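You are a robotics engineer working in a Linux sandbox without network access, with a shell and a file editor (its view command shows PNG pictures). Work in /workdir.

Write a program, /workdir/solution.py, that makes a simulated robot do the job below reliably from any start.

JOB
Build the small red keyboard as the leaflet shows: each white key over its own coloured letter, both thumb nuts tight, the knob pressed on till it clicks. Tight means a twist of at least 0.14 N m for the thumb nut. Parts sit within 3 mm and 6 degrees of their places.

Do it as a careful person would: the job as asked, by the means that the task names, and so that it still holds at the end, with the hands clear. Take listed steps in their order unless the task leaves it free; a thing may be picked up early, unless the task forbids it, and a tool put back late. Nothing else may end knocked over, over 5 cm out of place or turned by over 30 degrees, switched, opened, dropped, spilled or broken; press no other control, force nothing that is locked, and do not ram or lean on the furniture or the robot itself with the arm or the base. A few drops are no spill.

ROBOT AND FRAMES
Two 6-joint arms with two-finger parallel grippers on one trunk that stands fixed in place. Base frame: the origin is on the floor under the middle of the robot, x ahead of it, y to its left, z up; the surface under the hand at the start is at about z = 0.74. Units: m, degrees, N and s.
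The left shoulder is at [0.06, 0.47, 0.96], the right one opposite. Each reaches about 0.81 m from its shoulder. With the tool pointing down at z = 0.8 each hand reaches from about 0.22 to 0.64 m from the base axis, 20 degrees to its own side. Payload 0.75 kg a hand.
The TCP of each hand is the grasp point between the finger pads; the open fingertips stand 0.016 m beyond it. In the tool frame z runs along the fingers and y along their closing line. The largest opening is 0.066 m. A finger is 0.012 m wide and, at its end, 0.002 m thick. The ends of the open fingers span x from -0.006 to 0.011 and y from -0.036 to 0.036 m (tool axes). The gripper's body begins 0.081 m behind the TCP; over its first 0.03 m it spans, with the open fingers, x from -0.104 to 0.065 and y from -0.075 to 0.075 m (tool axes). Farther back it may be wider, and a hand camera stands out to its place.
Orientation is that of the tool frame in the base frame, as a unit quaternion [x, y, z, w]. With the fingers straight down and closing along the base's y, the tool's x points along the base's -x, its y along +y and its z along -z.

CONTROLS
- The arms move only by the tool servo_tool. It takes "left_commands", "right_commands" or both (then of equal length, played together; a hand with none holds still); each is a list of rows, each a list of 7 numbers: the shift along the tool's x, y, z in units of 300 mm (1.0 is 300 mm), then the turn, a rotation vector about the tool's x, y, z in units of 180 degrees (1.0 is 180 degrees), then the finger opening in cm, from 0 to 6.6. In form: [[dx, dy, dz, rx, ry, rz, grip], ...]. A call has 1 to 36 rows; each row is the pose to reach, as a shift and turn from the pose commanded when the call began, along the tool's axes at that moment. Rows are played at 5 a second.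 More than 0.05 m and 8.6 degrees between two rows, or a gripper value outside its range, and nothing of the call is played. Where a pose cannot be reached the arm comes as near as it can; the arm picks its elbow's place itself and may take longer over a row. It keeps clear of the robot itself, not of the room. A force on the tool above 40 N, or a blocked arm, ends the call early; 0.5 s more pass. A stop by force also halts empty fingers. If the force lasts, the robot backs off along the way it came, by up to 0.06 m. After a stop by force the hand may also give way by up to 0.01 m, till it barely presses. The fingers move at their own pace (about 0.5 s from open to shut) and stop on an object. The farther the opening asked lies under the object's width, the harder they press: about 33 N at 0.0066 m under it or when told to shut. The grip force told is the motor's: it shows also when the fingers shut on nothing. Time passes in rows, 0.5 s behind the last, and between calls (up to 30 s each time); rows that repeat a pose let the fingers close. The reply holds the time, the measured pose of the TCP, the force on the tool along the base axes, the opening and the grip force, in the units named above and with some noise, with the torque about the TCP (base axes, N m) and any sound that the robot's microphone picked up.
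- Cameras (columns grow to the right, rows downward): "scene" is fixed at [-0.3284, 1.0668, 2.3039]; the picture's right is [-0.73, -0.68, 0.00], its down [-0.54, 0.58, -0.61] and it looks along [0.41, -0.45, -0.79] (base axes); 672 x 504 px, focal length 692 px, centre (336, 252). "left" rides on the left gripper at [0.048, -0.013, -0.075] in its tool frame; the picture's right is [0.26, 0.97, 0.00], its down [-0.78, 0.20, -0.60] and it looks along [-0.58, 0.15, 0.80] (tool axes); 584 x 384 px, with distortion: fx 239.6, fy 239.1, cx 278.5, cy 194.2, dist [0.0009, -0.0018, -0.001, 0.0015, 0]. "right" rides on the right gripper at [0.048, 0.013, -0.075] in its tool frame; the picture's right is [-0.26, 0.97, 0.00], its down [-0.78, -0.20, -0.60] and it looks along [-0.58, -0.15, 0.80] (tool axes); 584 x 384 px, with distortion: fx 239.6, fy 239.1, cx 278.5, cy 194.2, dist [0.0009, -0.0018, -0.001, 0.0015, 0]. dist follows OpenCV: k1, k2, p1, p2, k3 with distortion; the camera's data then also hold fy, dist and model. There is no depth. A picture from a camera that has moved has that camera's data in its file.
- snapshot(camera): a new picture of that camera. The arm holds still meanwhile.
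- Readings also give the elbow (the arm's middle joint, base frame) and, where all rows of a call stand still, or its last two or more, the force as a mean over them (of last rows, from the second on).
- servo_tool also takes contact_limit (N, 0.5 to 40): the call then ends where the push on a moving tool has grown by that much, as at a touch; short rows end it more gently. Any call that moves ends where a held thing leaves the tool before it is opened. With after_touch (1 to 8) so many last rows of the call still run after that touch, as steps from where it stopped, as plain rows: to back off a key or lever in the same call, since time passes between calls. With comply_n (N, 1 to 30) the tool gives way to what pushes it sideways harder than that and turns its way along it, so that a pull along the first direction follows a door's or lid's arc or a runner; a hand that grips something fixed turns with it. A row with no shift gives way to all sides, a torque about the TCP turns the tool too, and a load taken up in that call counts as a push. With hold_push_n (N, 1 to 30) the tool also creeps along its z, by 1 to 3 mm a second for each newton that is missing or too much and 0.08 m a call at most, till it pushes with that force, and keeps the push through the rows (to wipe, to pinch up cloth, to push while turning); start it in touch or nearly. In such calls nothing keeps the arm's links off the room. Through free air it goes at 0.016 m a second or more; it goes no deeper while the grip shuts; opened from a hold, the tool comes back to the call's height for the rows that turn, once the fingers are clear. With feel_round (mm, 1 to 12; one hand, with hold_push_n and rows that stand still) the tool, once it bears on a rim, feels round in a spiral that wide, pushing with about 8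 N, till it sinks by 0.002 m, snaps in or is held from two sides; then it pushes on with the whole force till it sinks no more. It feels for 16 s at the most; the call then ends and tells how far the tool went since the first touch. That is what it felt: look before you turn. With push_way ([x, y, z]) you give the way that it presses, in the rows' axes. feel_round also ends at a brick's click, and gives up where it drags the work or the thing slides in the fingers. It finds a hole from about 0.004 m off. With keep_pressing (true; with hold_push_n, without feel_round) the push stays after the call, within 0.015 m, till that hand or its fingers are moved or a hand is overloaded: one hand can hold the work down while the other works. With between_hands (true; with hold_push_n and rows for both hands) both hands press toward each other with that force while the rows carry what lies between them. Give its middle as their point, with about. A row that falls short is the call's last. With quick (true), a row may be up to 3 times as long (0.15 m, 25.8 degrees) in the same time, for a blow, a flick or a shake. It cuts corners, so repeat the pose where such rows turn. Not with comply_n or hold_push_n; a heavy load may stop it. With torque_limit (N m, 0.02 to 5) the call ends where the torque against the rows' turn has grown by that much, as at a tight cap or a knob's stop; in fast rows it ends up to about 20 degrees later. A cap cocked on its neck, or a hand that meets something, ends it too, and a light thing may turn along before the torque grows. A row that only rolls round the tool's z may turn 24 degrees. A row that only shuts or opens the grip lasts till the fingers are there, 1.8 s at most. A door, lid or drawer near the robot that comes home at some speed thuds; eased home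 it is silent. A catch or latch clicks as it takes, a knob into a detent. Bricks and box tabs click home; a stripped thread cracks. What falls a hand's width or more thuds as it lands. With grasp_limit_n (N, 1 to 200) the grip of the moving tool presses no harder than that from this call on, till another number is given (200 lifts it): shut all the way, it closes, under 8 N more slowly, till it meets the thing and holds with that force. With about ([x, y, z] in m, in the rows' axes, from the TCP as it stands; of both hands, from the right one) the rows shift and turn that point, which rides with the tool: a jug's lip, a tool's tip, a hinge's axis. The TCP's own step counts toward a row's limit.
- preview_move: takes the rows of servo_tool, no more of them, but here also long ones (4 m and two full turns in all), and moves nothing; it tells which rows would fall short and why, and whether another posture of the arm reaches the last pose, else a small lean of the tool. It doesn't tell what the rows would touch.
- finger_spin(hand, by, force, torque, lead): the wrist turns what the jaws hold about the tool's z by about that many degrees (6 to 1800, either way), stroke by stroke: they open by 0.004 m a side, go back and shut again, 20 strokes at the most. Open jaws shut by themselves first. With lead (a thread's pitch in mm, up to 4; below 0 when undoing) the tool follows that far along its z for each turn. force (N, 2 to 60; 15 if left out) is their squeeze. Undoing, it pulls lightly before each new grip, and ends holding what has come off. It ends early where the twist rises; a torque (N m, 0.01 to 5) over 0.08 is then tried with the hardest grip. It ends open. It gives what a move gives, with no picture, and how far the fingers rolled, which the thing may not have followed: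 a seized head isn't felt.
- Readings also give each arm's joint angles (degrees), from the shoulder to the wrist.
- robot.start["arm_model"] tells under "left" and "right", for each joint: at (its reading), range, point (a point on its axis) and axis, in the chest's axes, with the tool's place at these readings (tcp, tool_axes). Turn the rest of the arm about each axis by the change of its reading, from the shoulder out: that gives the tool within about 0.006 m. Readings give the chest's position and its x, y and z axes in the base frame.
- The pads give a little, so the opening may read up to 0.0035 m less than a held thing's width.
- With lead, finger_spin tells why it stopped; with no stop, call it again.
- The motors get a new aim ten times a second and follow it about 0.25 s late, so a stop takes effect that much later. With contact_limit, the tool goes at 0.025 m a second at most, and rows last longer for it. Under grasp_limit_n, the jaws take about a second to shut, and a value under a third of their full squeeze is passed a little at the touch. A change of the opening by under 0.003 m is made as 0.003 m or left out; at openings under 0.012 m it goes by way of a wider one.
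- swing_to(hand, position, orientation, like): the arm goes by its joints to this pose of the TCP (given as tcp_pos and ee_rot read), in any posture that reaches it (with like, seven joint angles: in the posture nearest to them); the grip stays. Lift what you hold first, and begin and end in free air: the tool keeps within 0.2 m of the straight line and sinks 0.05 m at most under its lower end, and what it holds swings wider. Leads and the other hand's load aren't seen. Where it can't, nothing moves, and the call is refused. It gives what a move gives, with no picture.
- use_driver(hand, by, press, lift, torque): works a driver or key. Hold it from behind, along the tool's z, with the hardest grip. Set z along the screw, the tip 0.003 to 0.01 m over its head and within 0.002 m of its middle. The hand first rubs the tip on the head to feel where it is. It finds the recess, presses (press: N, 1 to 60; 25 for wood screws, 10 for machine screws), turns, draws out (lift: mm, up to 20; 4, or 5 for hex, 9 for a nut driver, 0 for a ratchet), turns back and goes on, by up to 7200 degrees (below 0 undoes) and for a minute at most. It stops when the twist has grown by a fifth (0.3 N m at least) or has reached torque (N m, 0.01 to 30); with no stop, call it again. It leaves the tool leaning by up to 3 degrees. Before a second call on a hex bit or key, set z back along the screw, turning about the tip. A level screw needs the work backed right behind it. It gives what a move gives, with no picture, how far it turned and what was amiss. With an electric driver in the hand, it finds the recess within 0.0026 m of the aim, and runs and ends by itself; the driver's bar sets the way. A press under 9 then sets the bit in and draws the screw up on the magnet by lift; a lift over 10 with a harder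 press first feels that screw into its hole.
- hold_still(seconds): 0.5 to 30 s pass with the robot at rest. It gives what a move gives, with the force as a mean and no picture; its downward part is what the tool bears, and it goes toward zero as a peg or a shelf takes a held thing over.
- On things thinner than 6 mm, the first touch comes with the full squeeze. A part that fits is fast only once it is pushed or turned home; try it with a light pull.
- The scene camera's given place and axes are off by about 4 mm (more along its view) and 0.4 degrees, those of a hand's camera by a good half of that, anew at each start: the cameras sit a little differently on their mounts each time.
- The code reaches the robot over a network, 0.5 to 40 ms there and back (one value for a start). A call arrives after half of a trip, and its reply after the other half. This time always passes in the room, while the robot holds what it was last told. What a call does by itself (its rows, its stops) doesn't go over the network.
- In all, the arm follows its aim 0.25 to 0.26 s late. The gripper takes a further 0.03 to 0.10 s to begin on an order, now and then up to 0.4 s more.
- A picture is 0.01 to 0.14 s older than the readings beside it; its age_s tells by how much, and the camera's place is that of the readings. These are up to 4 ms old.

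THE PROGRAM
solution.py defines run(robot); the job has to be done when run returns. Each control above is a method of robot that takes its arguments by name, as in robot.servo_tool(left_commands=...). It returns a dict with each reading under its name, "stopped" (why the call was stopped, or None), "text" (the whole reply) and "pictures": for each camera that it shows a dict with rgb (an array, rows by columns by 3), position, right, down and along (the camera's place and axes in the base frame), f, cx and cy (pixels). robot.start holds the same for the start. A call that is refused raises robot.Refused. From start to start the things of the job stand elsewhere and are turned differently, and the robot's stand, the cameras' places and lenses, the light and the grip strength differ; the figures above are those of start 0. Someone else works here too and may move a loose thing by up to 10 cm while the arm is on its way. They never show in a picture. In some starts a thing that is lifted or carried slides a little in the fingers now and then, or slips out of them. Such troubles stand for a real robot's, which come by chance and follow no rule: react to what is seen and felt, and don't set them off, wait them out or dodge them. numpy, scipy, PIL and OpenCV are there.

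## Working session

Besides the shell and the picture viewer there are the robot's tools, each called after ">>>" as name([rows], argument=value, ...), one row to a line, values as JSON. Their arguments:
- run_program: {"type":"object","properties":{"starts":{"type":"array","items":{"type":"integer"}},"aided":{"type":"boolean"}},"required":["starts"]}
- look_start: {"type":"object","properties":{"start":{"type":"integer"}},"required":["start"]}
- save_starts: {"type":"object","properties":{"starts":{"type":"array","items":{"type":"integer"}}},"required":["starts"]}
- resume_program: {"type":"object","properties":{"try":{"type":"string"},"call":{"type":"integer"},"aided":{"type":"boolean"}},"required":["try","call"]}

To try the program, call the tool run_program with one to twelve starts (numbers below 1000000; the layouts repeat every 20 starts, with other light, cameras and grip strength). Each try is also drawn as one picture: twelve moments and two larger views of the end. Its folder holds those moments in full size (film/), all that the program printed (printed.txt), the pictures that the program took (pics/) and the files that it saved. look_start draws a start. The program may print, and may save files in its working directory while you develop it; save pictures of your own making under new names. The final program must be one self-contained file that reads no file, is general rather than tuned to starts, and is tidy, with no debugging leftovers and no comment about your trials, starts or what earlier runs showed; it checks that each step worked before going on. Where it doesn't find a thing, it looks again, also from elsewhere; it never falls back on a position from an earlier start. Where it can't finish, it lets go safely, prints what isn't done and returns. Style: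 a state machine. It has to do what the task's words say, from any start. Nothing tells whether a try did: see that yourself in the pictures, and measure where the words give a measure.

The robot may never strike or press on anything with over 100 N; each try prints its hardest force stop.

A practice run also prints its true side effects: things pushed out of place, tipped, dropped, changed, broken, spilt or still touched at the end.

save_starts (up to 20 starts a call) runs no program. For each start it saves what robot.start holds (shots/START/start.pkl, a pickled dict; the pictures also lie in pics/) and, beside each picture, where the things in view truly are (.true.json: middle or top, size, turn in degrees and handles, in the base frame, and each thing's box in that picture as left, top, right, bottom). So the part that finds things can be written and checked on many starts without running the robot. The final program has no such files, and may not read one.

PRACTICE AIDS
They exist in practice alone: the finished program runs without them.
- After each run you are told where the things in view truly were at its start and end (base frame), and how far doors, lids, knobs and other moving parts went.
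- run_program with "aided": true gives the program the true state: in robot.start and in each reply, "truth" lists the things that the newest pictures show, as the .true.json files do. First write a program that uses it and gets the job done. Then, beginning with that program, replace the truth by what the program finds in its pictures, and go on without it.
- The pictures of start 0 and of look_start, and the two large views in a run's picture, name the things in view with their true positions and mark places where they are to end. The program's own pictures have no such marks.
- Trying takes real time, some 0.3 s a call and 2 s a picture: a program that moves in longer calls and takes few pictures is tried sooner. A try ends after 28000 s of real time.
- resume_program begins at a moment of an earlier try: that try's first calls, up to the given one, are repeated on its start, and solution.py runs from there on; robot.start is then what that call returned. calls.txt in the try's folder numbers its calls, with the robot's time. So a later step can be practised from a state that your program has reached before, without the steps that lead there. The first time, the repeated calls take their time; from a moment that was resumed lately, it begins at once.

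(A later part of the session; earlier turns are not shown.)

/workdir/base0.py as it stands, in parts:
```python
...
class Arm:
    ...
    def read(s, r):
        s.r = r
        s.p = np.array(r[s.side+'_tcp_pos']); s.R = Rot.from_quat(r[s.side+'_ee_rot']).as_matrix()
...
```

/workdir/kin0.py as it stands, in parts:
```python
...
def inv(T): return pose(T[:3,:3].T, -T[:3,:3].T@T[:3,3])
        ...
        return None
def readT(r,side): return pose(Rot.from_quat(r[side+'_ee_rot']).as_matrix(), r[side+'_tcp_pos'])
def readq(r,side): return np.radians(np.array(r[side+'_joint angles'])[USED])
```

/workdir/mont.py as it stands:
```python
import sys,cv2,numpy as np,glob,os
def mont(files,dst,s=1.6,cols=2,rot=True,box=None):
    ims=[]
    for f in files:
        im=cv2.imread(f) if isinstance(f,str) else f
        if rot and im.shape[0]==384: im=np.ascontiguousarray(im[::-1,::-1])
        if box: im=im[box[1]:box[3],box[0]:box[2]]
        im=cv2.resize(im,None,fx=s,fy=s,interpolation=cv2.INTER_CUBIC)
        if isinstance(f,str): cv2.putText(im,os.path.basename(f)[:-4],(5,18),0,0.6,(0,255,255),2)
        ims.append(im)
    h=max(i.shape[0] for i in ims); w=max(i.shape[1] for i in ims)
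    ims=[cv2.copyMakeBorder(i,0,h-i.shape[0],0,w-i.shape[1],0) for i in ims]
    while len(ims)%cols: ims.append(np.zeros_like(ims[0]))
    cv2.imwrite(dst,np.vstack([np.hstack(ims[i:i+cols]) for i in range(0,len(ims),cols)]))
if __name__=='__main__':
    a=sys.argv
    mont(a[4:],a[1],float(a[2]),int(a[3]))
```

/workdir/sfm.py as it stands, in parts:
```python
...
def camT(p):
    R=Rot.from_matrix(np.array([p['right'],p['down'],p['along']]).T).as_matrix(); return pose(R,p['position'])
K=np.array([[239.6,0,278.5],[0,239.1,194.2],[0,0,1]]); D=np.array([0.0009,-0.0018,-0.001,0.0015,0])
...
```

```bash
mkdir -p /workdir/src; cd /workdir; cat > src/10_geometry.py <<'E'
import cv2
import numpy as np
from scipy import ndimage
from scipy.optimize import least_squares
from scipy.spatial import ConvexHull
from scipy.spatial.transform import Rotation

# ---------------------------------------------------------------------------
# Geometry. Lengths are in mm; a pose is a 4 x 4 matrix.
# ---------------------------------------------------------------------------

X, Y, Z = np.eye(3)


def unit(v):
    return v / np.maximum(np.linalg.norm(v, axis=-1, keepdims=True), 1e-12)


def rotation(vector):
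    return cv2.Rodrigues(np.asarray(vector, float))[0]


def rotation_vector(matrix):
    return Rotation.from_matrix(matrix[:3, :3]).as_rotvec()


def pose(turned=np.eye(3), at=(0, 0, 0)):
    result = np.eye(4)
    result[:3, :3], result[:3, 3] = turned[:3, :3], at
    return result


def shift(x=0.0, y=0.0, z=0.0):
    return pose(at=(x, y, z))


def turn(axis, degrees):
    return pose(rotation(np.asarray(axis) * np.radians(degrees)))


def inverse(T):
    return pose(T[:3, :3].T, -T[:3, :3].T @ T[:3, 3])


def apply(T, points):
    return np.asarray(points, float) @ T[:3, :3].T + T[:3, 3]


def from_twist(twist):
    return pose(rotation(twist[3:]), twist[:3])


def to_twist(T):
    return np.r_[T[:3, 3], rotation_vector(T)]


def degrees_between(a, b):
    return np.degrees(np.arccos(np.clip(unit(a) @ unit(b), -1, 1)))


def heading(v):
    return np.degrees(np.arctan2(v[1], v[0]))


def wrapped(degrees):
    return (degrees + 180) % 360 - 180


def apart(A, B):
    """Distance and angle between two poses."""
    twist = to_twist(inverse(A) @ B)
    return np.linalg.norm(twist[:3]), np.degrees(np.linalg.norm(twist[3:]))


def between(A, B, share):
    return A @ from_twist(share * to_twist(inverse(A) @ B))


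def stiffness(mm, degrees):
    """Information matrix of a pose known to within these deviations along and about its axes."""
    return np.diag(1 / np.r_[np.broadcast_to(mm, 3), np.radians(np.broadcast_to(degrees, 3))] ** 2)


E
cat > src/20_shapes.py <<'E'
# ---------------------------------------------------------------------------
# Shapes: bodies made of convex pieces, with points along their edges.
# ---------------------------------------------------------------------------

PAINTS = {
    'ground': (120, 100, 70), 'finger': (45, 42, 40), 'hole': (20, 16, 12), 'ivory': (205, 190, 165),
    'ebony': (35, 31, 27), 'walnut': (105, 66, 42), 'lacquer': (135, 40, 30), 'felt': (42, 62, 42),
    'brass': (135, 90, 18), 'steel': (110, 95, 80),
    'C': (170, 40, 36), 'D': (205, 100, 36), 'E': (220, 170, 45), 'F': (75, 140, 55),
    'G': (45, 140, 125), 'A': (55, 85, 150), 'B': (125, 65, 135), "C'": (205, 115, 125),
}
PAINT_INDEX = {name: i for i, name in enumerate(PAINTS)}
PAINT_COLOURS = np.array(list(PAINTS.values()), float)
EDGE_SPACING = 2.5


class Piece:
    """A convex solid between two rings of corners, both counter-clockwise seen from the upper one."""

    def __init__(self, lower, upper, paint, round_=False, edges='all'):
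        self.lower, self.upper = np.asarray(lower, float), np.asarray(upper, float)
        self.paint, self.round, self.edges = paint, round_, edges
        self.corners = np.vstack([self.lower, self.upper])
        planes = ConvexHull(self.corners).equations
        self.planes = planes[np.unique(planes.round(4) + 0.0, axis=0, return_index=True)[1]]
        self.middle = self.corners.mean(0)
        self.radius = np.linalg.norm(self.corners - self.middle, axis=1).max()

    def moved(self, T):
        return Piece(apply(T, self.lower), apply(T, self.upper), self.paint, self.round, self.edges)

    def edge_points(self):
        """Rows of point, direction, the normals of both faces, whether it shows only as outline, length."""
        if self.edges is None:
            return []
        low, up = self.lower, self.upper
        next_low, next_up = np.roll(low, -1, 0), np.roll(up, -1, 0)
        sides = unit(np.cross(next_up - low, up - next_low))
        top, bottom = unit(np.cross(up, next_up).sum(0)), -unit(np.cross(low, next_low).sum(0))
        lines = []
        for i, side in enumerate(sides):
            lines.append((up[i], next_up[i], top, side if self.edges == 'all' else top, False))
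            if self.edges == 'all':
                lines += [(low[i], next_low[i], bottom, side, False), (low[i], up[i], sides[i - 1], side, self.round)]
        rows = []
        for a, b, one, other, outline in lines:
            length = np.linalg.norm(b - a)
            count = int(length / EDGE_SPACING + 0.73) or 1
            rows += [np.r_[a + (b - a) * (k + 0.5) / count, (b - a) / length, one, other, outline, length / count]
                     for k in range(count)]
        return rows


def rectangle(x0, x1, y0, y1, z):
    return [(x0, y0, z), (x1, y0, z), (x1, y1, z), (x0, y1, z)]


def circle(x, y, z, radius, sides):
    angles = np.arange(sides) * 2 * np.pi / sides
    radius = radius / np.cos(np.pi / sides)
    return np.c_[x + radius * np.cos(angles), y + radius * np.sin(angles), np.full(sides, z)]


def box(x0, x1, y0, y1, z0, z1, paint, edges='all'):
    return Piece(rectangle(x0, x1, y0, y1, z0), rectangle(x0, x1, y0, y1, z1), paint, edges=edges)


def cone(x, y, z0, z1, r0, r1, paint, sides=24):
    return Piece(circle(x, y, z0, r0, sides), circle(x, y, z1, r1, sides), paint, round_=True)


def spot(x, y, z, radius, paint, sides=20):
    """A flat round mark on a level face."""
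    return Piece(circle(x, y, z - 0.1, radius, sides), circle(x, y, z + 0.03, radius, sides), paint, edges='top')


def square_spot(x, y, z, half, paint):
    return box(x - half, x + half, y - half, y + half, z - 0.1, z + 0.03, paint, edges='top')


class Body:
    def __init__(self, pieces):
        self.pieces = list(pieces)
        rows = np.array([row for piece in self.pieces for row in piece.edge_points()]).reshape(-1, 14)
        self.points, self.directions = rows[:, 0:3], rows[:, 3:6]
        self.normals = rows[:, 6:12].reshape(-1, 2, 3)
        self.outline, self.lengths = rows[:, 12] > 0, rows[:, 13]
        self.corners = np.vstack([piece.corners for piece in self.pieces])
        self.middles = np.array([piece.middle for piece in self.pieces])
        self.radii = np.array([piece.radius for piece in self.pieces])

    def depth_inside(self, points):
        """How deep points (in the body's frame) lie in it; negative outside."""
        return np.max([-(points @ p.planes[:, :3].T + p.planes[:, 3]).max(1) for p in self.pieces], axis=0)


def cast(origin, rays, scene):
    """Follow unit rays into a list of (body, pose). Gives distance, paint, normal and the body's index."""
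    distance, paint = np.full(len(rays), np.inf), np.zeros(len(rays), int)
    normal, owner = np.zeros((len(rays), 3)), np.full(len(rays), -1)
    for index, (body, T) in enumerate(scene):
        start, ways = apply(inverse(T), origin), rays @ T[:3, :3]
        offsets = body.middles - start
        near = (offsets ** 2).sum(1)[:, None] - (offsets @ ways.T) ** 2 < body.radii[:, None] ** 2
        for piece, chosen in zip(body.pieces, near):
            chosen = np.flatnonzero(chosen)
            if not len(chosen):
                continue
            slope = ways[chosen] @ piece.planes[:, :3].T + 1e-12
            reach = -(piece.planes[:, :3] @ start + piece.planes[:, 3]) / slope
            entering = np.where(slope < 0, reach, -np.inf)
            face, entry = entering.argmax(1), entering.max(1)
            hit = (entry > 0) & (entry < np.where(slope > 0, reach, np.inf).min(1)) & (entry < distance[chosen])
            chosen = chosen[hit]
            distance[chosen], paint[chosen], owner[chosen] = entry[hit], PAINT_INDEX[piece.paint], index
            normal[chosen] = piece.planes[face[hit], :3] @ T[:3, :3].T
    return distance, paint, normal, owner


E
cat > src/40_vision.py <<'E'
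# ---------------------------------------------------------------------------
# Vision: a body's pose is fitted to the edges that a picture shows.
# ---------------------------------------------------------------------------

OPPONENT = np.array([[0.33, 0.33, 0.33], [0.7, -0.7, 0.0], [0.4, 0.4, -0.8]])
PROFILE_STEP = 0.5


def tone(rgb):
    """Log brightness, redness and yellowness; their differences depend little on light and colour cast."""
    return np.log(np.maximum(rgb, 0) + 12.0) @ OPPONENT.T


class Picture:
    """A picture with its camera's pose and the things that hide a part of it."""

    def __init__(self, data, camera, hidden=()):
        self.rgb = np.asarray(data['rgb'], np.float32)
        self.size = np.array(self.rgb.shape[1::-1])
        self.focal = np.array([data['f'], data.get('fy', data['f'])], float)
        self.centre = np.array([data['cx'], data['cy']], float)
        self.distortion = np.array(data.get('dist', np.zeros(5)), float)
        self.camera, self.hidden = camera, list(hidden)

    @property
    def eye(self):
        return self.camera[:3, 3]

    def bent(self, flat):
        k1, k2, p1, p2, k3 = self.distortion
        x, y = np.clip(flat[..., 0], -2, 2), np.clip(flat[..., 1], -2, 2)
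        r2 = x * x + y * y
        radial = r2 * (k1 + r2 * (k2 + r2 * k3))
        return np.stack([x * radial + 2 * p1 * x * y + p2 * (r2 + 2 * x * x),
                         y * radial + 2 * p2 * x * y + p1 * (r2 + 2 * y * y)], -1)

    def project(self, points):
        local = (points - self.eye) @ self.camera[:3, :3]
        flat = local[..., :2] / np.maximum(local[..., 2:], 1e-3)
        return (flat + self.bent(flat)) * self.focal + self.centre

    def rays(self, pixels):
        flat = (pixels - self.centre) / self.focal
        flat = flat - self.bent(flat)
        return unit(np.concatenate([flat, np.ones_like(flat[..., :1])], -1) @ self.camera[:3, :3].T)

    def inside(self, pixels, margin=3):
        return ((pixels > margin) & (pixels < self.size - 1 - margin)).all(-1)

    def colours(self, pixels, image=None):
        """Colours at a two-dimensional array of pixels."""
        return cv2.remap(self.rgb if image is None else image, pixels.astype(np.float32), None,
                         cv2.INTER_CUBIC, borderMode=cv2.BORDER_REPLICATE)


class Edges:
    """The points on a body's edges that should show in a picture, and the edges seen near each of them."""

    def __init__(self, picture, body, T, others, reach):
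        self.picture = picture
        self.choose(body, T, others)
        if len(self.points):
            self.search(reach)

    def choose(self, body, T, others):
        picture = self.picture
        points = apply(T, body.points)
        sight = points - picture.eye
        facing = np.einsum('nkj,nj->nk', body.normals @ T[:3, :3].T, sight) < 0
        pixels = picture.project(points)
        along = (picture.project(points + 0.1 * body.directions @ T[:3, :3].T) - pixels) / 0.1
        index = np.flatnonzero(np.where(body.outline, facing.sum(1) == 1, facing.any(1)) & picture.inside(pixels))
        across = unit(along[index])[:, ::-1] * (1, -1)
        probes = pixels[index, None] + np.array([0, -1.3, 1.3, -4, 4])[:, None] * across[:, None]
        hits = cast(picture.eye, picture.rays(probes).reshape(-1, 3), [(body, T)] + list(others) + picture.hidden)
        distance, paint, normal, owner = (a.reshape(len(index), 5, *a.shape[1:]) for a in hits)
        own_distance = np.linalg.norm(sight[index], axis=1)
        covered = (owner > 0) & (distance < own_distance[:, None] - 3)
        same_paint = paint[:, 1] == paint[:, 2]
        folded = (normal[:, 1] * normal[:, 2]).sum(1) < 0.9
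        keep = ((distance[:, 0] > own_distance - 1) & ~covered.any(1) & (~same_paint | folded)
                & (owner[:, 1:3] == 0).any(1))
        self.index = index[keep]
        self.points, self.pixels, self.across = body.points[self.index], pixels[self.index], across[keep]
        self.paints = paint[keep, 1:3]
        self.contrast = tone(PAINT_COLOURS[self.paints[:, 1]]) - tone(PAINT_COLOURS[self.paints[:, 0]])
        spacing = np.linalg.norm(along[self.index], axis=1) * body.lengths[self.index]
        self.weight = np.minimum(1, spacing / 4) * np.where(same_paint[keep], 0.25, 1.0)

    def search(self, reach):
        steps = np.arange(-reach - 2, reach + 2.1, PROFILE_STEP)
        line = self.pixels[:, None] + steps[:, None] * self.across[:, None]
        beside = self.across[:, None, ::-1] * (1, -1)
        profile = np.mean([self.picture.colours(line + k * beside) for k in (-1, 0, 1)], axis=0)
        slope = ndimage.gaussian_filter1d(profile, 1.4, axis=1, order=1, mode='nearest') / PROFILE_STEP
        size = np.linalg.norm(slope, axis=2)
        change = (slope / (ndimage.gaussian_filter1d(profile, 3, axis=1) + 20)) @ OPPONENT.T
        expected = np.linalg.norm(self.contrast, axis=1, keepdims=True)
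        agreement = (unit(change) * unit(self.contrast)[:, None]).sum(2)
        strength = np.linalg.norm(change, axis=2) ** 2
        strength = strength / (strength + 0.04 ** 2) * np.where(expected > 0.3, np.clip(0.4 + agreement, 0.05, 1), 0.7)
        before, here, after = size[:, :-2], size[:, 1:-1], size[:, 2:]
        peak = (here > before) & (here >= after) & (np.abs(steps[1:-1]) <= reach)
        peak &= here > 0.4 * ndimage.maximum_filter1d(size, 11, axis=1)[:, 1:-1]
        strength = np.where(peak & self.picture.inside(line[:, 1:-1], 1), strength[:, 1:-1], 0)
        place = steps[1:-1] + PROFILE_STEP * np.clip(0.5 * (before - after) / (before + after - 2 * here - 1e-9), -1, 1)
        best = np.argsort(-strength, axis=1)[:, :4]
        self.places, self.strengths = np.take_along_axis(place, best, 1), np.take_along_axis(strength, best, 1)

    def misses(self, T, spread):
        """For each point: how far off the likely edge lies (pixels), and how sure that edge is."""
        moved = ((self.picture.project(apply(T, self.points)) - self.pixels) * self.across).sum(1)
        off = self.places - moved[:, None]
        chance = self.strengths * np.exp(-0.5 * (off / spread) ** 2)
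        total = chance.sum(1)
        return (chance * off).sum(1) / (total + 1e-12), total / (total + 0.15)

    def jacobian(self, T):
        """Pixels across each edge for a twist of the body in its own frame."""
        to_camera = inverse(self.picture.camera) @ T
        local = apply(to_camera, self.points)
        scaled = self.across * self.picture.focal / local[:, 2:]
        gradient = np.c_[scaled, -(scaled * local[:, :2]).sum(1) / local[:, 2]] @ to_camera[:3, :3]
        return np.c_[gradient, np.cross(self.points, gradient)]


class Fit:
    """A fitted pose; score is the share of the expected edges that were found, extent their amount."""

    def __init__(self, T, information=np.zeros((6, 6)), score=0.0, extent=0.0):
        self.pose, self.information, self.score, self.extent = T, information, score, extent


def fit(pictures, body, guess, prior, others=(), reach=8, anchor=None):
    """Fit a body's pose from a guess within reach pixels. prior is the information on its lying at anchor."""
    T, anchor = guess, guess if anchor is None else anchor
    spread = reach / 2
    while True:
        last = spread < 1.2
        views = [Edges(picture, body, T, others, np.ceil(2 * spread + 1)) for picture in pictures]
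        views = [view for view in views if len(view.points)]
        if not views:
            return Fit(guess)
        for _ in range(6):
            information, pull, found = np.zeros((6, 6)), np.zeros(6), 0.0
            for view in views:
                miss, sure = view.misses(T, spread)
                J, weight = view.jacobian(T), view.weight * sure / (0.5 + 0.5 * spread) ** 2
                information += J.T @ (J * weight[:, None])
                pull += J.T @ (weight * miss)
                found += view.weight @ sure
            T = T @ from_twist(np.linalg.solve(information + prior, pull - prior @ to_twist(inverse(anchor) @ T)))
            spread = max(0.8, spread * 0.9)
        if last:
            extent = sum(view.weight.sum() for view in views)
            return Fit(T, information, found / extent, extent)


E
cat > dev.py <<'E'
import glob,pickle,sys,time,json
_src=''.join(open(f).read() for f in sorted(glob.glob('/workdir/src/[0-9]*.py')))
open('/workdir/lib.py','w').write(_src)
from lib import *
np.set_printoptions(precision=2, suppress=True, linewidth=170)
from mont import mont
def read_camera(p): return pose(Rotation.from_matrix(np.array([p['right'],p['down'],p['along']]).T).as_matrix(),np.array(p['position'])*1000)
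def read_tool(r,side): return pose(Rotation.from_quat(r[side+'_ee_rot']).as_matrix(),np.array(r[side+'_tcp_pos'])*1000)
def mm(T): T=T.copy(); T[:3,3]*=1000; return T
def tw(T): t=to_twist(T); return np.r_[t[:3],np.degrees(t[3:])]
def draw(pic,things,others=(),s=2,gamma=0.75,box=None,label=None):
    im=cv2.resize(((np.clip(pic.rgb[...,::-1],0,255)/255)**gamma*255).astype('u1'),None,fx=s,fy=s,interpolation=cv2.INTER_CUBIC)
    for i,(b,T) in enumerate(things):
        e=Edges(pic,b,T,list(things[:i])+list(things[i+1:])+list(others),3)
        if not len(e.points): continue
        m,sure=e.misses(T,0.8)
        for p,su in zip(e.pixels,sure):
            cv2.circle(im,tuple(int(round(x*16)) for x in (p+.5)*s-.5),int(8*s**.5),(0,255,0) if su>0.5 else (0,0,255),-1,cv2.LINE_AA,4)
    if pic.size[1]==384: im=np.ascontiguousarray(im[::-1,::-1])
    if box: im=np.ascontiguousarray(im[int(box[1]*s):int(box[3]*s),int(box[0]*s):int(box[2]*s)])
    if label is not None: cv2.putText(im,str(label),(5,20),0,0.6,(0,255,255),2)
    return im
def sheet(ims,name='v/a.png',cols=2): mont(ims,'/workdir/'+name,1,cols,rot=False)
def param_fit(make,par,items,iters=8,sig=2.0,verbose=True):
    """items: dicts with pics, T, prior, others, key. make(par,key)->Body. Joint fit of par and poses."""
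    par=dict(par); names=list(par); p0=np.array([par[n] for n in names]); keys={it['key'] for it in items}
    for k in range(iters):
        B={key:make(par,key) for key in keys}; dB={}
        for key in keys:
            d=[]
            for n in names:
                b=make({**par,n:par[n]+1e-4},key)
                d.append((b.points-B[key].points)/1e-4 if b.points.shape==B[key].points.shape else 0*B[key].points)
            dB[key]=np.array(d)
        H=np.eye(len(names))/sig**2; g=-(np.array([par[n] for n in names])-p0)/sig**2; sp=max(0.8,2.0*0.7**k); back=[]; sc=[]
        for it in items:
            it.setdefault('anchor',it['T']); A=np.zeros((6+len(names),)*2); b=np.zeros(6+len(names)); fo=ex=1e-9
            for pic in it['pics']:
                e=Edges(pic,B[it['key']],it['T'],it.get('others',()),np.ceil(2*sp+1))
                if not len(e.points): continue
                m,su=e.misses(it['T'],sp); J=e.jacobian(it['T']); J=np.c_[J,np.einsum('nj,pnj->np',J[:,:3],dB[it['key']][:,e.index])]
                w=e.weight*su/0.7**2; A+=J.T@(J*w[:,None]); b+=J.T@(w*m); fo+=e.weight@su; ex+=e.weight.sum()
            A[:6,:6]+=it['prior']; b[:6]-=it['prior']@to_twist(inverse(it['anchor'])@it['T']); Ai=np.linalg.inv(A[:6,:6])
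            H+=A[6:,6:]-A[6:,:6]@Ai@A[:6,6:]; g+=b[6:]-A[6:,:6]@Ai@b[:6]; back.append((Ai,A[:6,6:],b[:6])); it['score']=fo/ex
        d=np.linalg.solve(H,g)*1.3
        for n,x in zip(names,d): par[n]+=x
        for it,(Ai,A,b) in zip(items,back): it['T']=it['T']@from_twist(Ai@(b-A@d))
    sd=np.sqrt(np.diag(np.linalg.inv(H)))
    if verbose: print(' '.join('%s=%.2f(%.2f)'%(n,par[n],s) for n,s in zip(names,sd))); print('scores',np.array([it['score'] for it in items]))
    return par
def finger_blocks(gap,m=2.5):
    out=[]
    for sg in (1,-1):
        y=lambda a,b:sorted((sg*(gap/2+a),sg*(gap/2+b)))
        out.append(Piece(rectangle(-17-m,25+m,*y(2,27+m),-58),rectangle(3-m,12+m,*y(-m,2+m),16+m),'finger',edges=None))
        out.append(Piece(rectangle(-17-m,34,*y(3.5,27+m),-58),rectangle(0,31,*y(1.5,27+m),-38),'finger',edges=None))
        out.append(Piece(rectangle(-20,25,*y(4,27+m),-90),rectangle(-17-m,25,*y(4,27+m),-58),'finger',edges=None))
    return Body(out)
E
cat > t_case.py <<'E'
from dev import *
L=pickle.load(open('runs/003_start0/log.pkl','rb')); S=[e for e in L if e['kind']=='snap'][:31]
C,Ts=pickle.load(open('frame.pkl','rb'))
NOTES=['C','D','E','F','G','A','B',"C'"]
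def make(p,key):
    bed=15.5; ps=[box(-p['bx'],p['bx'],p['bf'],p['bb'],p['z0'],p['bz'],'lacquer'),
      box(-p['ix']+0.01,p['ix']-0.01,p['lb'],p['pf'],14,bed,'felt',edges=None),
      box(-p['ix'],p['ix'],p['lf'],p['lb'],14,p['lz'],'lacquer'),
      box(-p['ix'],p['ix'],p['pf'],p['pb'],14,p['pz'],'lacquer'),
      box(-p['ox'],-p['ix'],p['cf'],p['cb'],p['bz'],p['cz'],'walnut'),box(p['ix'],p['ox'],p['cf'],p['cb'],p['bz'],p['cz'],'walnut')]
    ps+=[spot(p['dx']+(i-3.5)*p['pitch'],-73.5,bed,p['dr'],n) for i,n in enumerate(NOTES)]
    ps+=[spot(p['gx']+i*p['gp'],p['gy']+j*p['gq'],p['gz'],p['gr'],'hole',6) for i in range(10) for j in range(6)]
    return Body(ps)
par=dict(bx=120,bf=-97.5,bb=97.5,z0=0,bz=15,ix=95,lb=-89,lf=-96,lz=22,pf=49.5,pb=96,pz=35.5,ox=119.5,cf=-96,cb=96,cz=35.5,dx=0,pitch=23.5,dr=8.8,gx=-83.5,gp=5,gy=62,gq=5,gz=35.5,gr=1.2)
pics=[]
for e,T in zip(S,Ts):
    cam=inverse(mm(C))@mm(T); tool=cam@inverse(read_camera(e['pic']))@read_tool(e['r'],'left')
    pics.append(Picture(e['pic'],cam,[(finger_blocks(e['r']['left_finger_gap']*1000),tool)]))
items=[dict(pics=pics,T=shift(0.6),prior=stiffness(3,1),key=0)]
t=time.time(); par=param_fit(make,par,items,10); print(time.time()-t,tw(items[0]['T']))
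b=make(par,0); T=items[0]['T']
sheet([draw(pics[i],[(b,T)],s=1.6) for i in (3,5,13,28)])
pickle.dump((par,T),open('casefit.pkl','wb'))
E
python3 t_case.py
```

```text
bx=121.55(0.44) bf=-96.19(0.12) bb=97.50(2.00) z0=-2.99(0.35) bz=15.11(0.05) ix=95.11(0.02) lb=-89.44(0.02) lf=-97.08(0.03) lz=20.94(0.06) pf=49.44(0.03) pb=96.95(0.04) pz=35.49(0.08) ox=118.74(0.03) cf=-97.04(0.03) cb=95.73(0.07) cz=35.90(0.05) dx=-0.26(0.02) pitch=23.46(0.01) dr=8.59(0.01) gx=-84.32(0.03) gp=5.01(0.01) gy=61.25(0.04) gq=5.01(0.01) gz=35.93(0.07) gr=1.18(0.01)
scores [0.75]
23.363276720046997 [ 1.03  0.5  -0.12 -0.46  0.33 -0.07]
```

View /workdir/v/a.png

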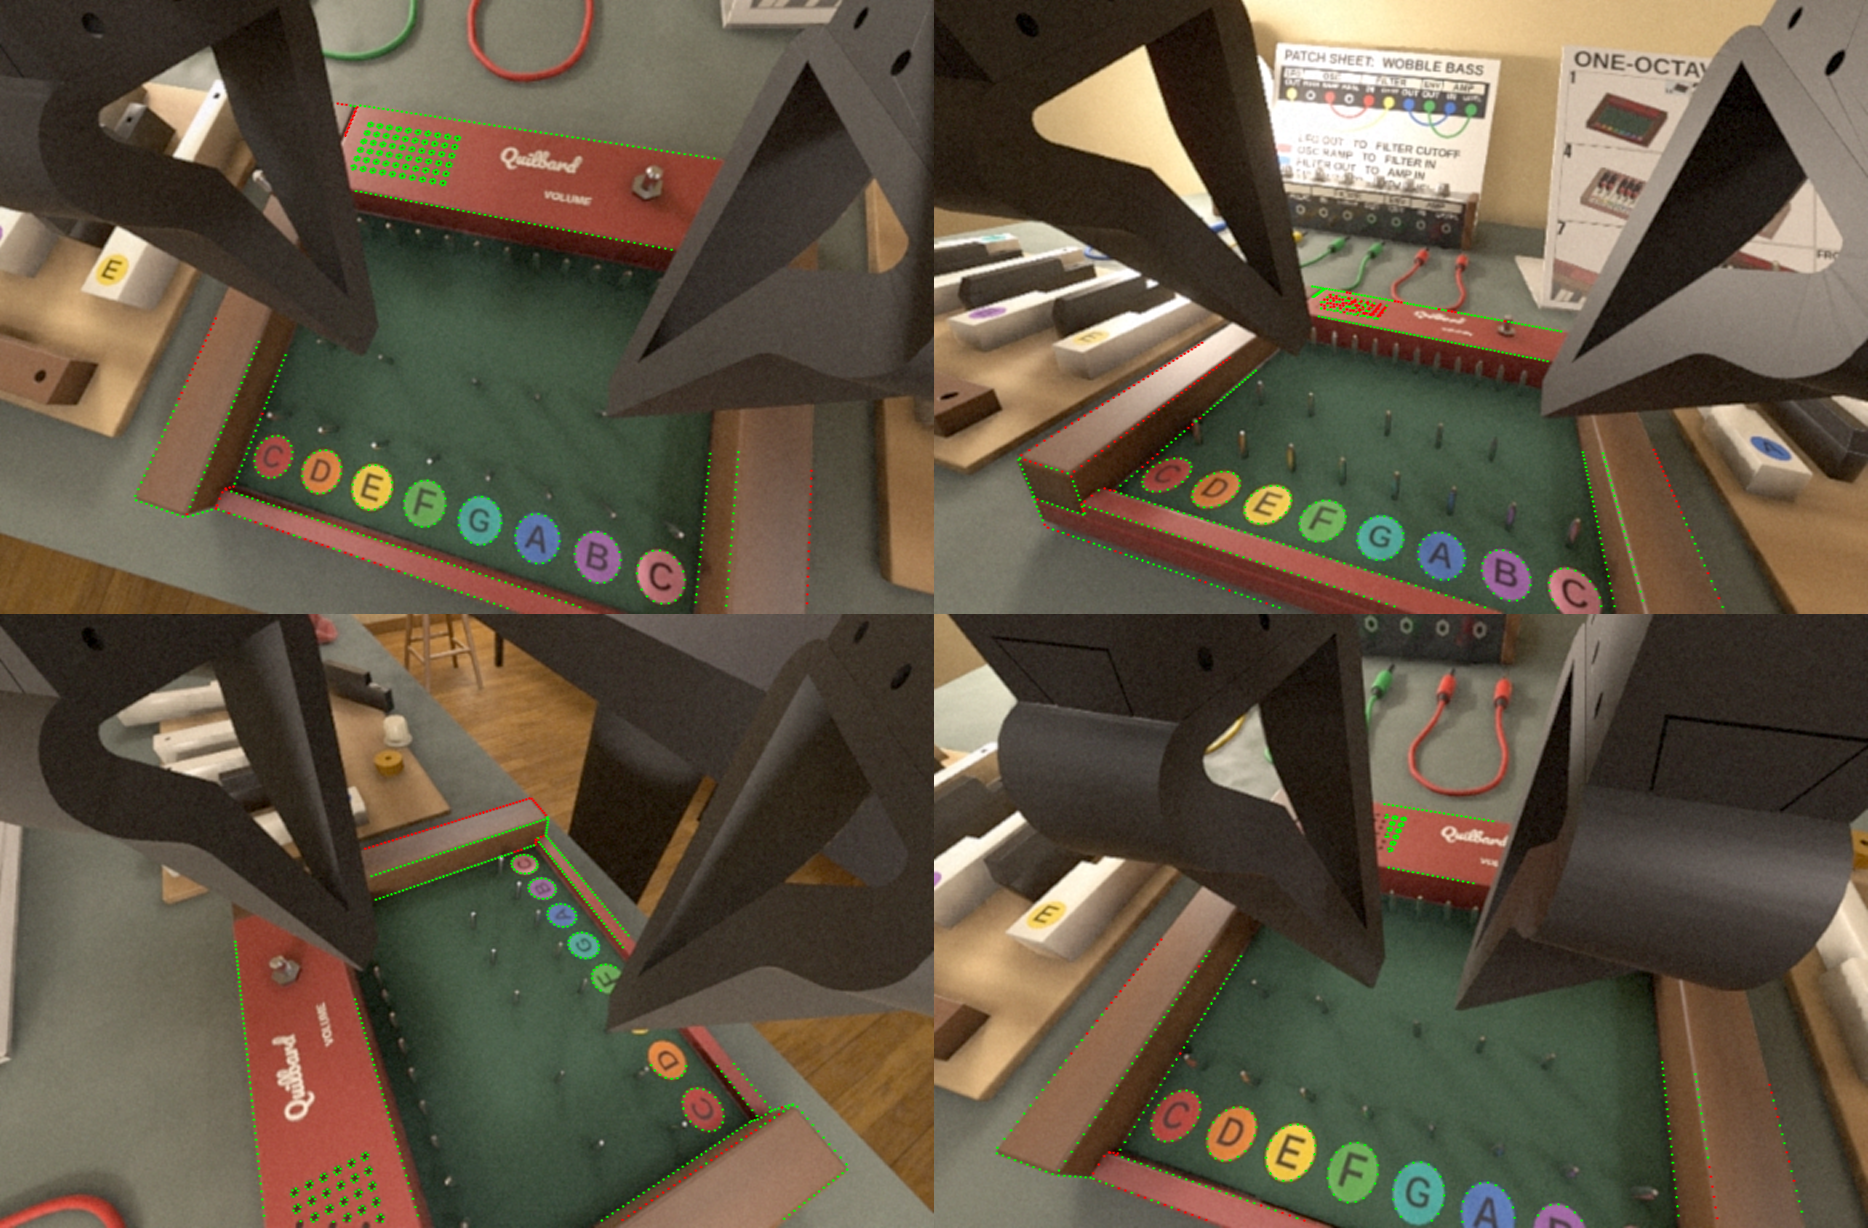

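```bash
cd /workdir; python3 - <<'E'
import re
s=open('src/20_shapes.py').read()
s=s.replace("'ground': (120, 100, 70), 'finger'","'table': (85, 85, 68), 'board': (150, 110, 65), 'finger'")
open('src/20_shapes.py','w').write(s)
s=open('src/40_vision.py').read()
s=s.replace("""        self.paints = paint[keep, 1:3]
        self.contrast = tone(PAINT_COLOURS[self.paints[:, 1]]) - tone(PAINT_COLOURS[self.paints[:, 0]])
""","""        self.paints = paint[keep, 1:3]
""")
s=s.replace("""        expected = np.linalg.norm(self.contrast, axis=1, keepdims=True)
        agreement = (unit(change) * unit(self.contrast)[:, None]).sum(2)
        strength = np.linalg.norm(change, axis=2) ** 2
        strength = strength / (strength + 0.04 ** 2) * np.where(expected > 0.3, np.clip(0.4 + agreement, 0.05, 1), 0.7)
""","""        likeness = 0
        for ground in ('table', 'board'):
            contrast = np.diff(tone(PAINT_COLOURS[np.where(self.paints, self.paints, PAINT_INDEX[ground])]), axis=1)
            agreement = np.clip(0.4 + (unit(change) * unit(contrast)).sum(2), 0.05, 1)
            likeness = np.maximum(likeness, np.where(np.linalg.norm(contrast, axis=2) > 0.3, agreement, 0.7))
        strength = (change ** 2).sum(2)
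        strength = likeness * strength / (strength + 0.035 ** 2)
""")
open('src/40_vision.py','w').write(s)
E
cat > t_keys.py <<'E'
from dev import *
NOTES=['C','D','E','F','G','A','B',"C'"]
par=dict(hw=11,hl=47,h=20,dy=-50,dr=8,hy=57.5,hs=2)
T0={'C':(-11,1.6),'D':(-6.4,6.4),'E':(-1.6,11),'F':(-11,1),'G':(-7.7,4.4),'A':(-4.4,7.7),'B':(-1,11)}
for n,(a,b) in T0.items(): par[n+'0']=a; par[n+'1']=b; par[n+'h']=(a+b)/2
par.update(bw=6,bh=20,bt=31.5,btw=4.8,bty=22,btf=-36,bby=22,bbw=6,bbf=-42.5,bhy=32.5,bhs=2,rw=11,rh=14,rhx=107.5,rhr=3.2)
def make(p,n):
    if n=='black':
        return Body([box(-p['bw'],p['bw'],-42.5,42.5,0,p['bh'],'ebony'),Piece(rectangle(-p['bbw'],p['bbw'],p['bbf'],p['bby'],p['bh']),rectangle(-p['btw'],p['btw'],p['btf'],p['bty'],p['bt']),'ebony'),square_spot(0,p['bhy'],p['bh'],p['bhs'],'hole')])
    if n=='rail':
        return Body([box(-119,119,-p['rw'],p['rw'],0,p['rh'],'walnut')]+[spot(s*p['rhx'],0,p['rh'],p['rhr'],'hole',12) for s in (1,-1)])
    a,b,h=(p[n+'0'],p[n+'1'],p[n+'h']) if n!="C'" else (-p['hw'],p['hw'],0)
    return Body([box(-p['hw'],p['hw'],-67.5,-67.5+p['hl'],0,p['h'],'ivory'),box(a,b,-67.5+p['hl'],67.5,0,p['h'],'ivory'),spot(0,p['dy'],p['h'],p['dr'],n),square_spot(h,p['hy'],p['h'],p['hs'],'hole')])
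def truth_pose(t): return shift(t['centre'][0]*1000,t['centre'][1]*1000,746)@turn(Z,t['yaw'])
if __name__=='__main__':
    L=pickle.load(open('runs/005_start8/log.pkl','rb')); S=[e for e in L if e['kind']=='snap']
    W={'G':(417,618,-84),'C':(425,536,-84),'B':(434,455,-84),'E':(442,373,-84),'A':(380,13,-94),'D':(444,-82,-89)}
    th=[(n,shift(x,y,746)@turn(Z,a)) for n,(x,y,a) in W.items()]+[('black',shift(x,y,746)@turn(Z,a)) for x,y,a in [(421,577,-84),(429,496,-84),(438,414,-84),(444,-33,-89),(446,-181,-89)]]+[('rail',shift(302,532,746)@turn(Z,98))]
    B={n:make(par,n) for n,_ in th}; allb=Body([p.moved(T) for n,T in th for p in B[n].pieces])
    def pic(e,roll):
        tool=read_tool(e['r'],e['side']); t2=tool@turn(Z,roll)
        return Picture(e['pic'],t2@inverse(tool)@read_camera(e['pic']),[(finger_blocks(e['r'][e['side']+'_finger_gap']*1000),t2)])
    rolls={}
    for side,ids in (('right',[0,10]),('left',[24,26])):
        r=[(fit([pic(S[i],roll) for i in ids],allb,np.eye(4),stiffness(1000,.05),reach=8).score,roll) for roll in range(-6,7,1)]
        rolls[side]=max(r)[1]; print(side,np.round(r,2)[:,0],rolls)
    items=[];ims=[]
    for i,e in enumerate(S):
        if e['tag'] in('grip','shaft','side'): continue
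        p=pic(e,rolls[e['side']]); c=apply(p.camera,[0,0,150])
        f=fit([p],Body([q.moved(shift(*-c)) for q in allb.pieces]),shift(*c),stiffness(4,1),reach=12); G=f.pose@shift(*-c)
        for k,(n,T) in enumerate(th):
            oth=[(B[m],G@U) for j,(m,U) in enumerate(th) if j!=k]
            if np.linalg.norm(T[:3,3]-p.eye)>230: continue
            g=fit([p],B[n],G@T,stiffness(2,1),oth,reach=5)
            if g.extent>25 and g.score>0.45: items.append(dict(pics=[p],T=g.pose,prior=stiffness(3,1),key=n,others=oth,i=i))
    print([(it['i'],it['key']) for it in items])
    par=param_fit(make,par,items,10)
    pickle.dump(par,open('keyfit.pkl','wb'))
    sheet([draw([it for it in items if it['i']==i][0]['pics'][0],[(make(par,it['key']),it['T']) for it in items if it['i']==i],s=1.6) for i in (9,10,26,31)])
E
time python3 t_keys.py
```

```text
right [0.36 0.37 0.37 0.37 0.35 0.35 0.38 0.4  0.43 0.42 0.39 0.38 0.37] {'right': 2}
left [0.23 0.23 0.24 0.22 0.22 0.22 0.25 0.26 0.3  0.34 0.33 0.29 0.25] {'right': 2, 'left': 3}
[(6, 'D'), (6, 'black'), (7, 'D'), (7, 'black'), (8, 'D'), (8, 'black'), (9, 'D'), (9, 'black'), (10, 'D'), (10, 'black'), (10, 'black'), (11, 'black'), (12, 'D'), (12, 'black'), (13, 'D'), (13, 'black'), (14, 'A'), (14, 'D'), (14, 'black'), (15, 'A'), (15, 'D'), (16, 'A'), (16, 'D'), (25, 'C'), (25, 'B'), (25, 'E'), (25, 'black'), (25, 'black'), (26, 'C'), (26, 'B'), (26, 'E'), (26, 'black'), (26, 'black'), (26, 'black'), (27, 'G'), (27, 'C'), (27, 'B'), (27, 'black'), (27, 'black'), (28, 'G'), (28, 'C'), (28, 'black'), (28, 'black'), (29, 'black'), (30, 'rail'), (31, 'B'), (31, 'black'), (31, 'black'), (31, 'rail'), (32, 'B'), (32, 'black'), (32, 'rail'), (33, 'E'), (34, 'B'), (34, 'E'), (34, 'black')]
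hw=11.12(0.03) hl=48.28(0.12) h=19.05(0.09) dy=-53.66(0.07) dr=8.45(0.03) hy=56.81(0.16) hs=1.85(0.08) C0=-11.08(0.12) C1=1.72(0.12) Ch=-4.66(0.29) D0=-7.29(0.14) D1=7.15(0.12) Dh=-0.22(0.34) E0=-1.56(0.13) E1=11.17(0.14) Eh=5.05(0.39) F0=-11.00(2.00) F1=1.00(2.00) Fh=-5.00(2.00) G0=-7.21(0.12) G1=4.47(0.11) Gh=-1.72(0.32) A0=-4.27(0.30) A1=7.33(0.25) Ah=1.53(0.43) B0=-1.65(0.09) B1=11.19(0.10) Bh=4.95(0.22) bw=5.85(0.03) bh=19.48(0.14) bt=31.08(0.14) btw=5.21(0.03) bty=19.04(0.18) btf=-37.31(0.10) bby=22.32(0.37) bbw=5.80(0.03) bbf=-42.50(0.06) bhy=31.78(0.14) bhs=1.92(0.08) rw=10.81(0.07) rh=14.67(1.01) rhx=107.68(0.22) rhr=3.07(0.11)
scores [0.85 0.73 0.84 0.7  0.62 0.79 0.68 0.77 0.75 0.72 0.82 0.83 0.79 0.84 0.63 0.72 0.83 0.82 0.72 0.74 0.76 0.74 0.75 0.78 0.85 0.86 0.81 0.79 0.83 0.84 0.85 0.53 0.76
 0.85 0.81 0.86 0.84 0.81 0.86 0.72 0.56 0.66 0.84 0.7  0.68 0.83 0.78 0.72 0.64 0.79 0.8  0.84 0.6  0.56 0.63 0.54]
real	0m40.088s
user	0m47.975s
sys	0m0.531s
```

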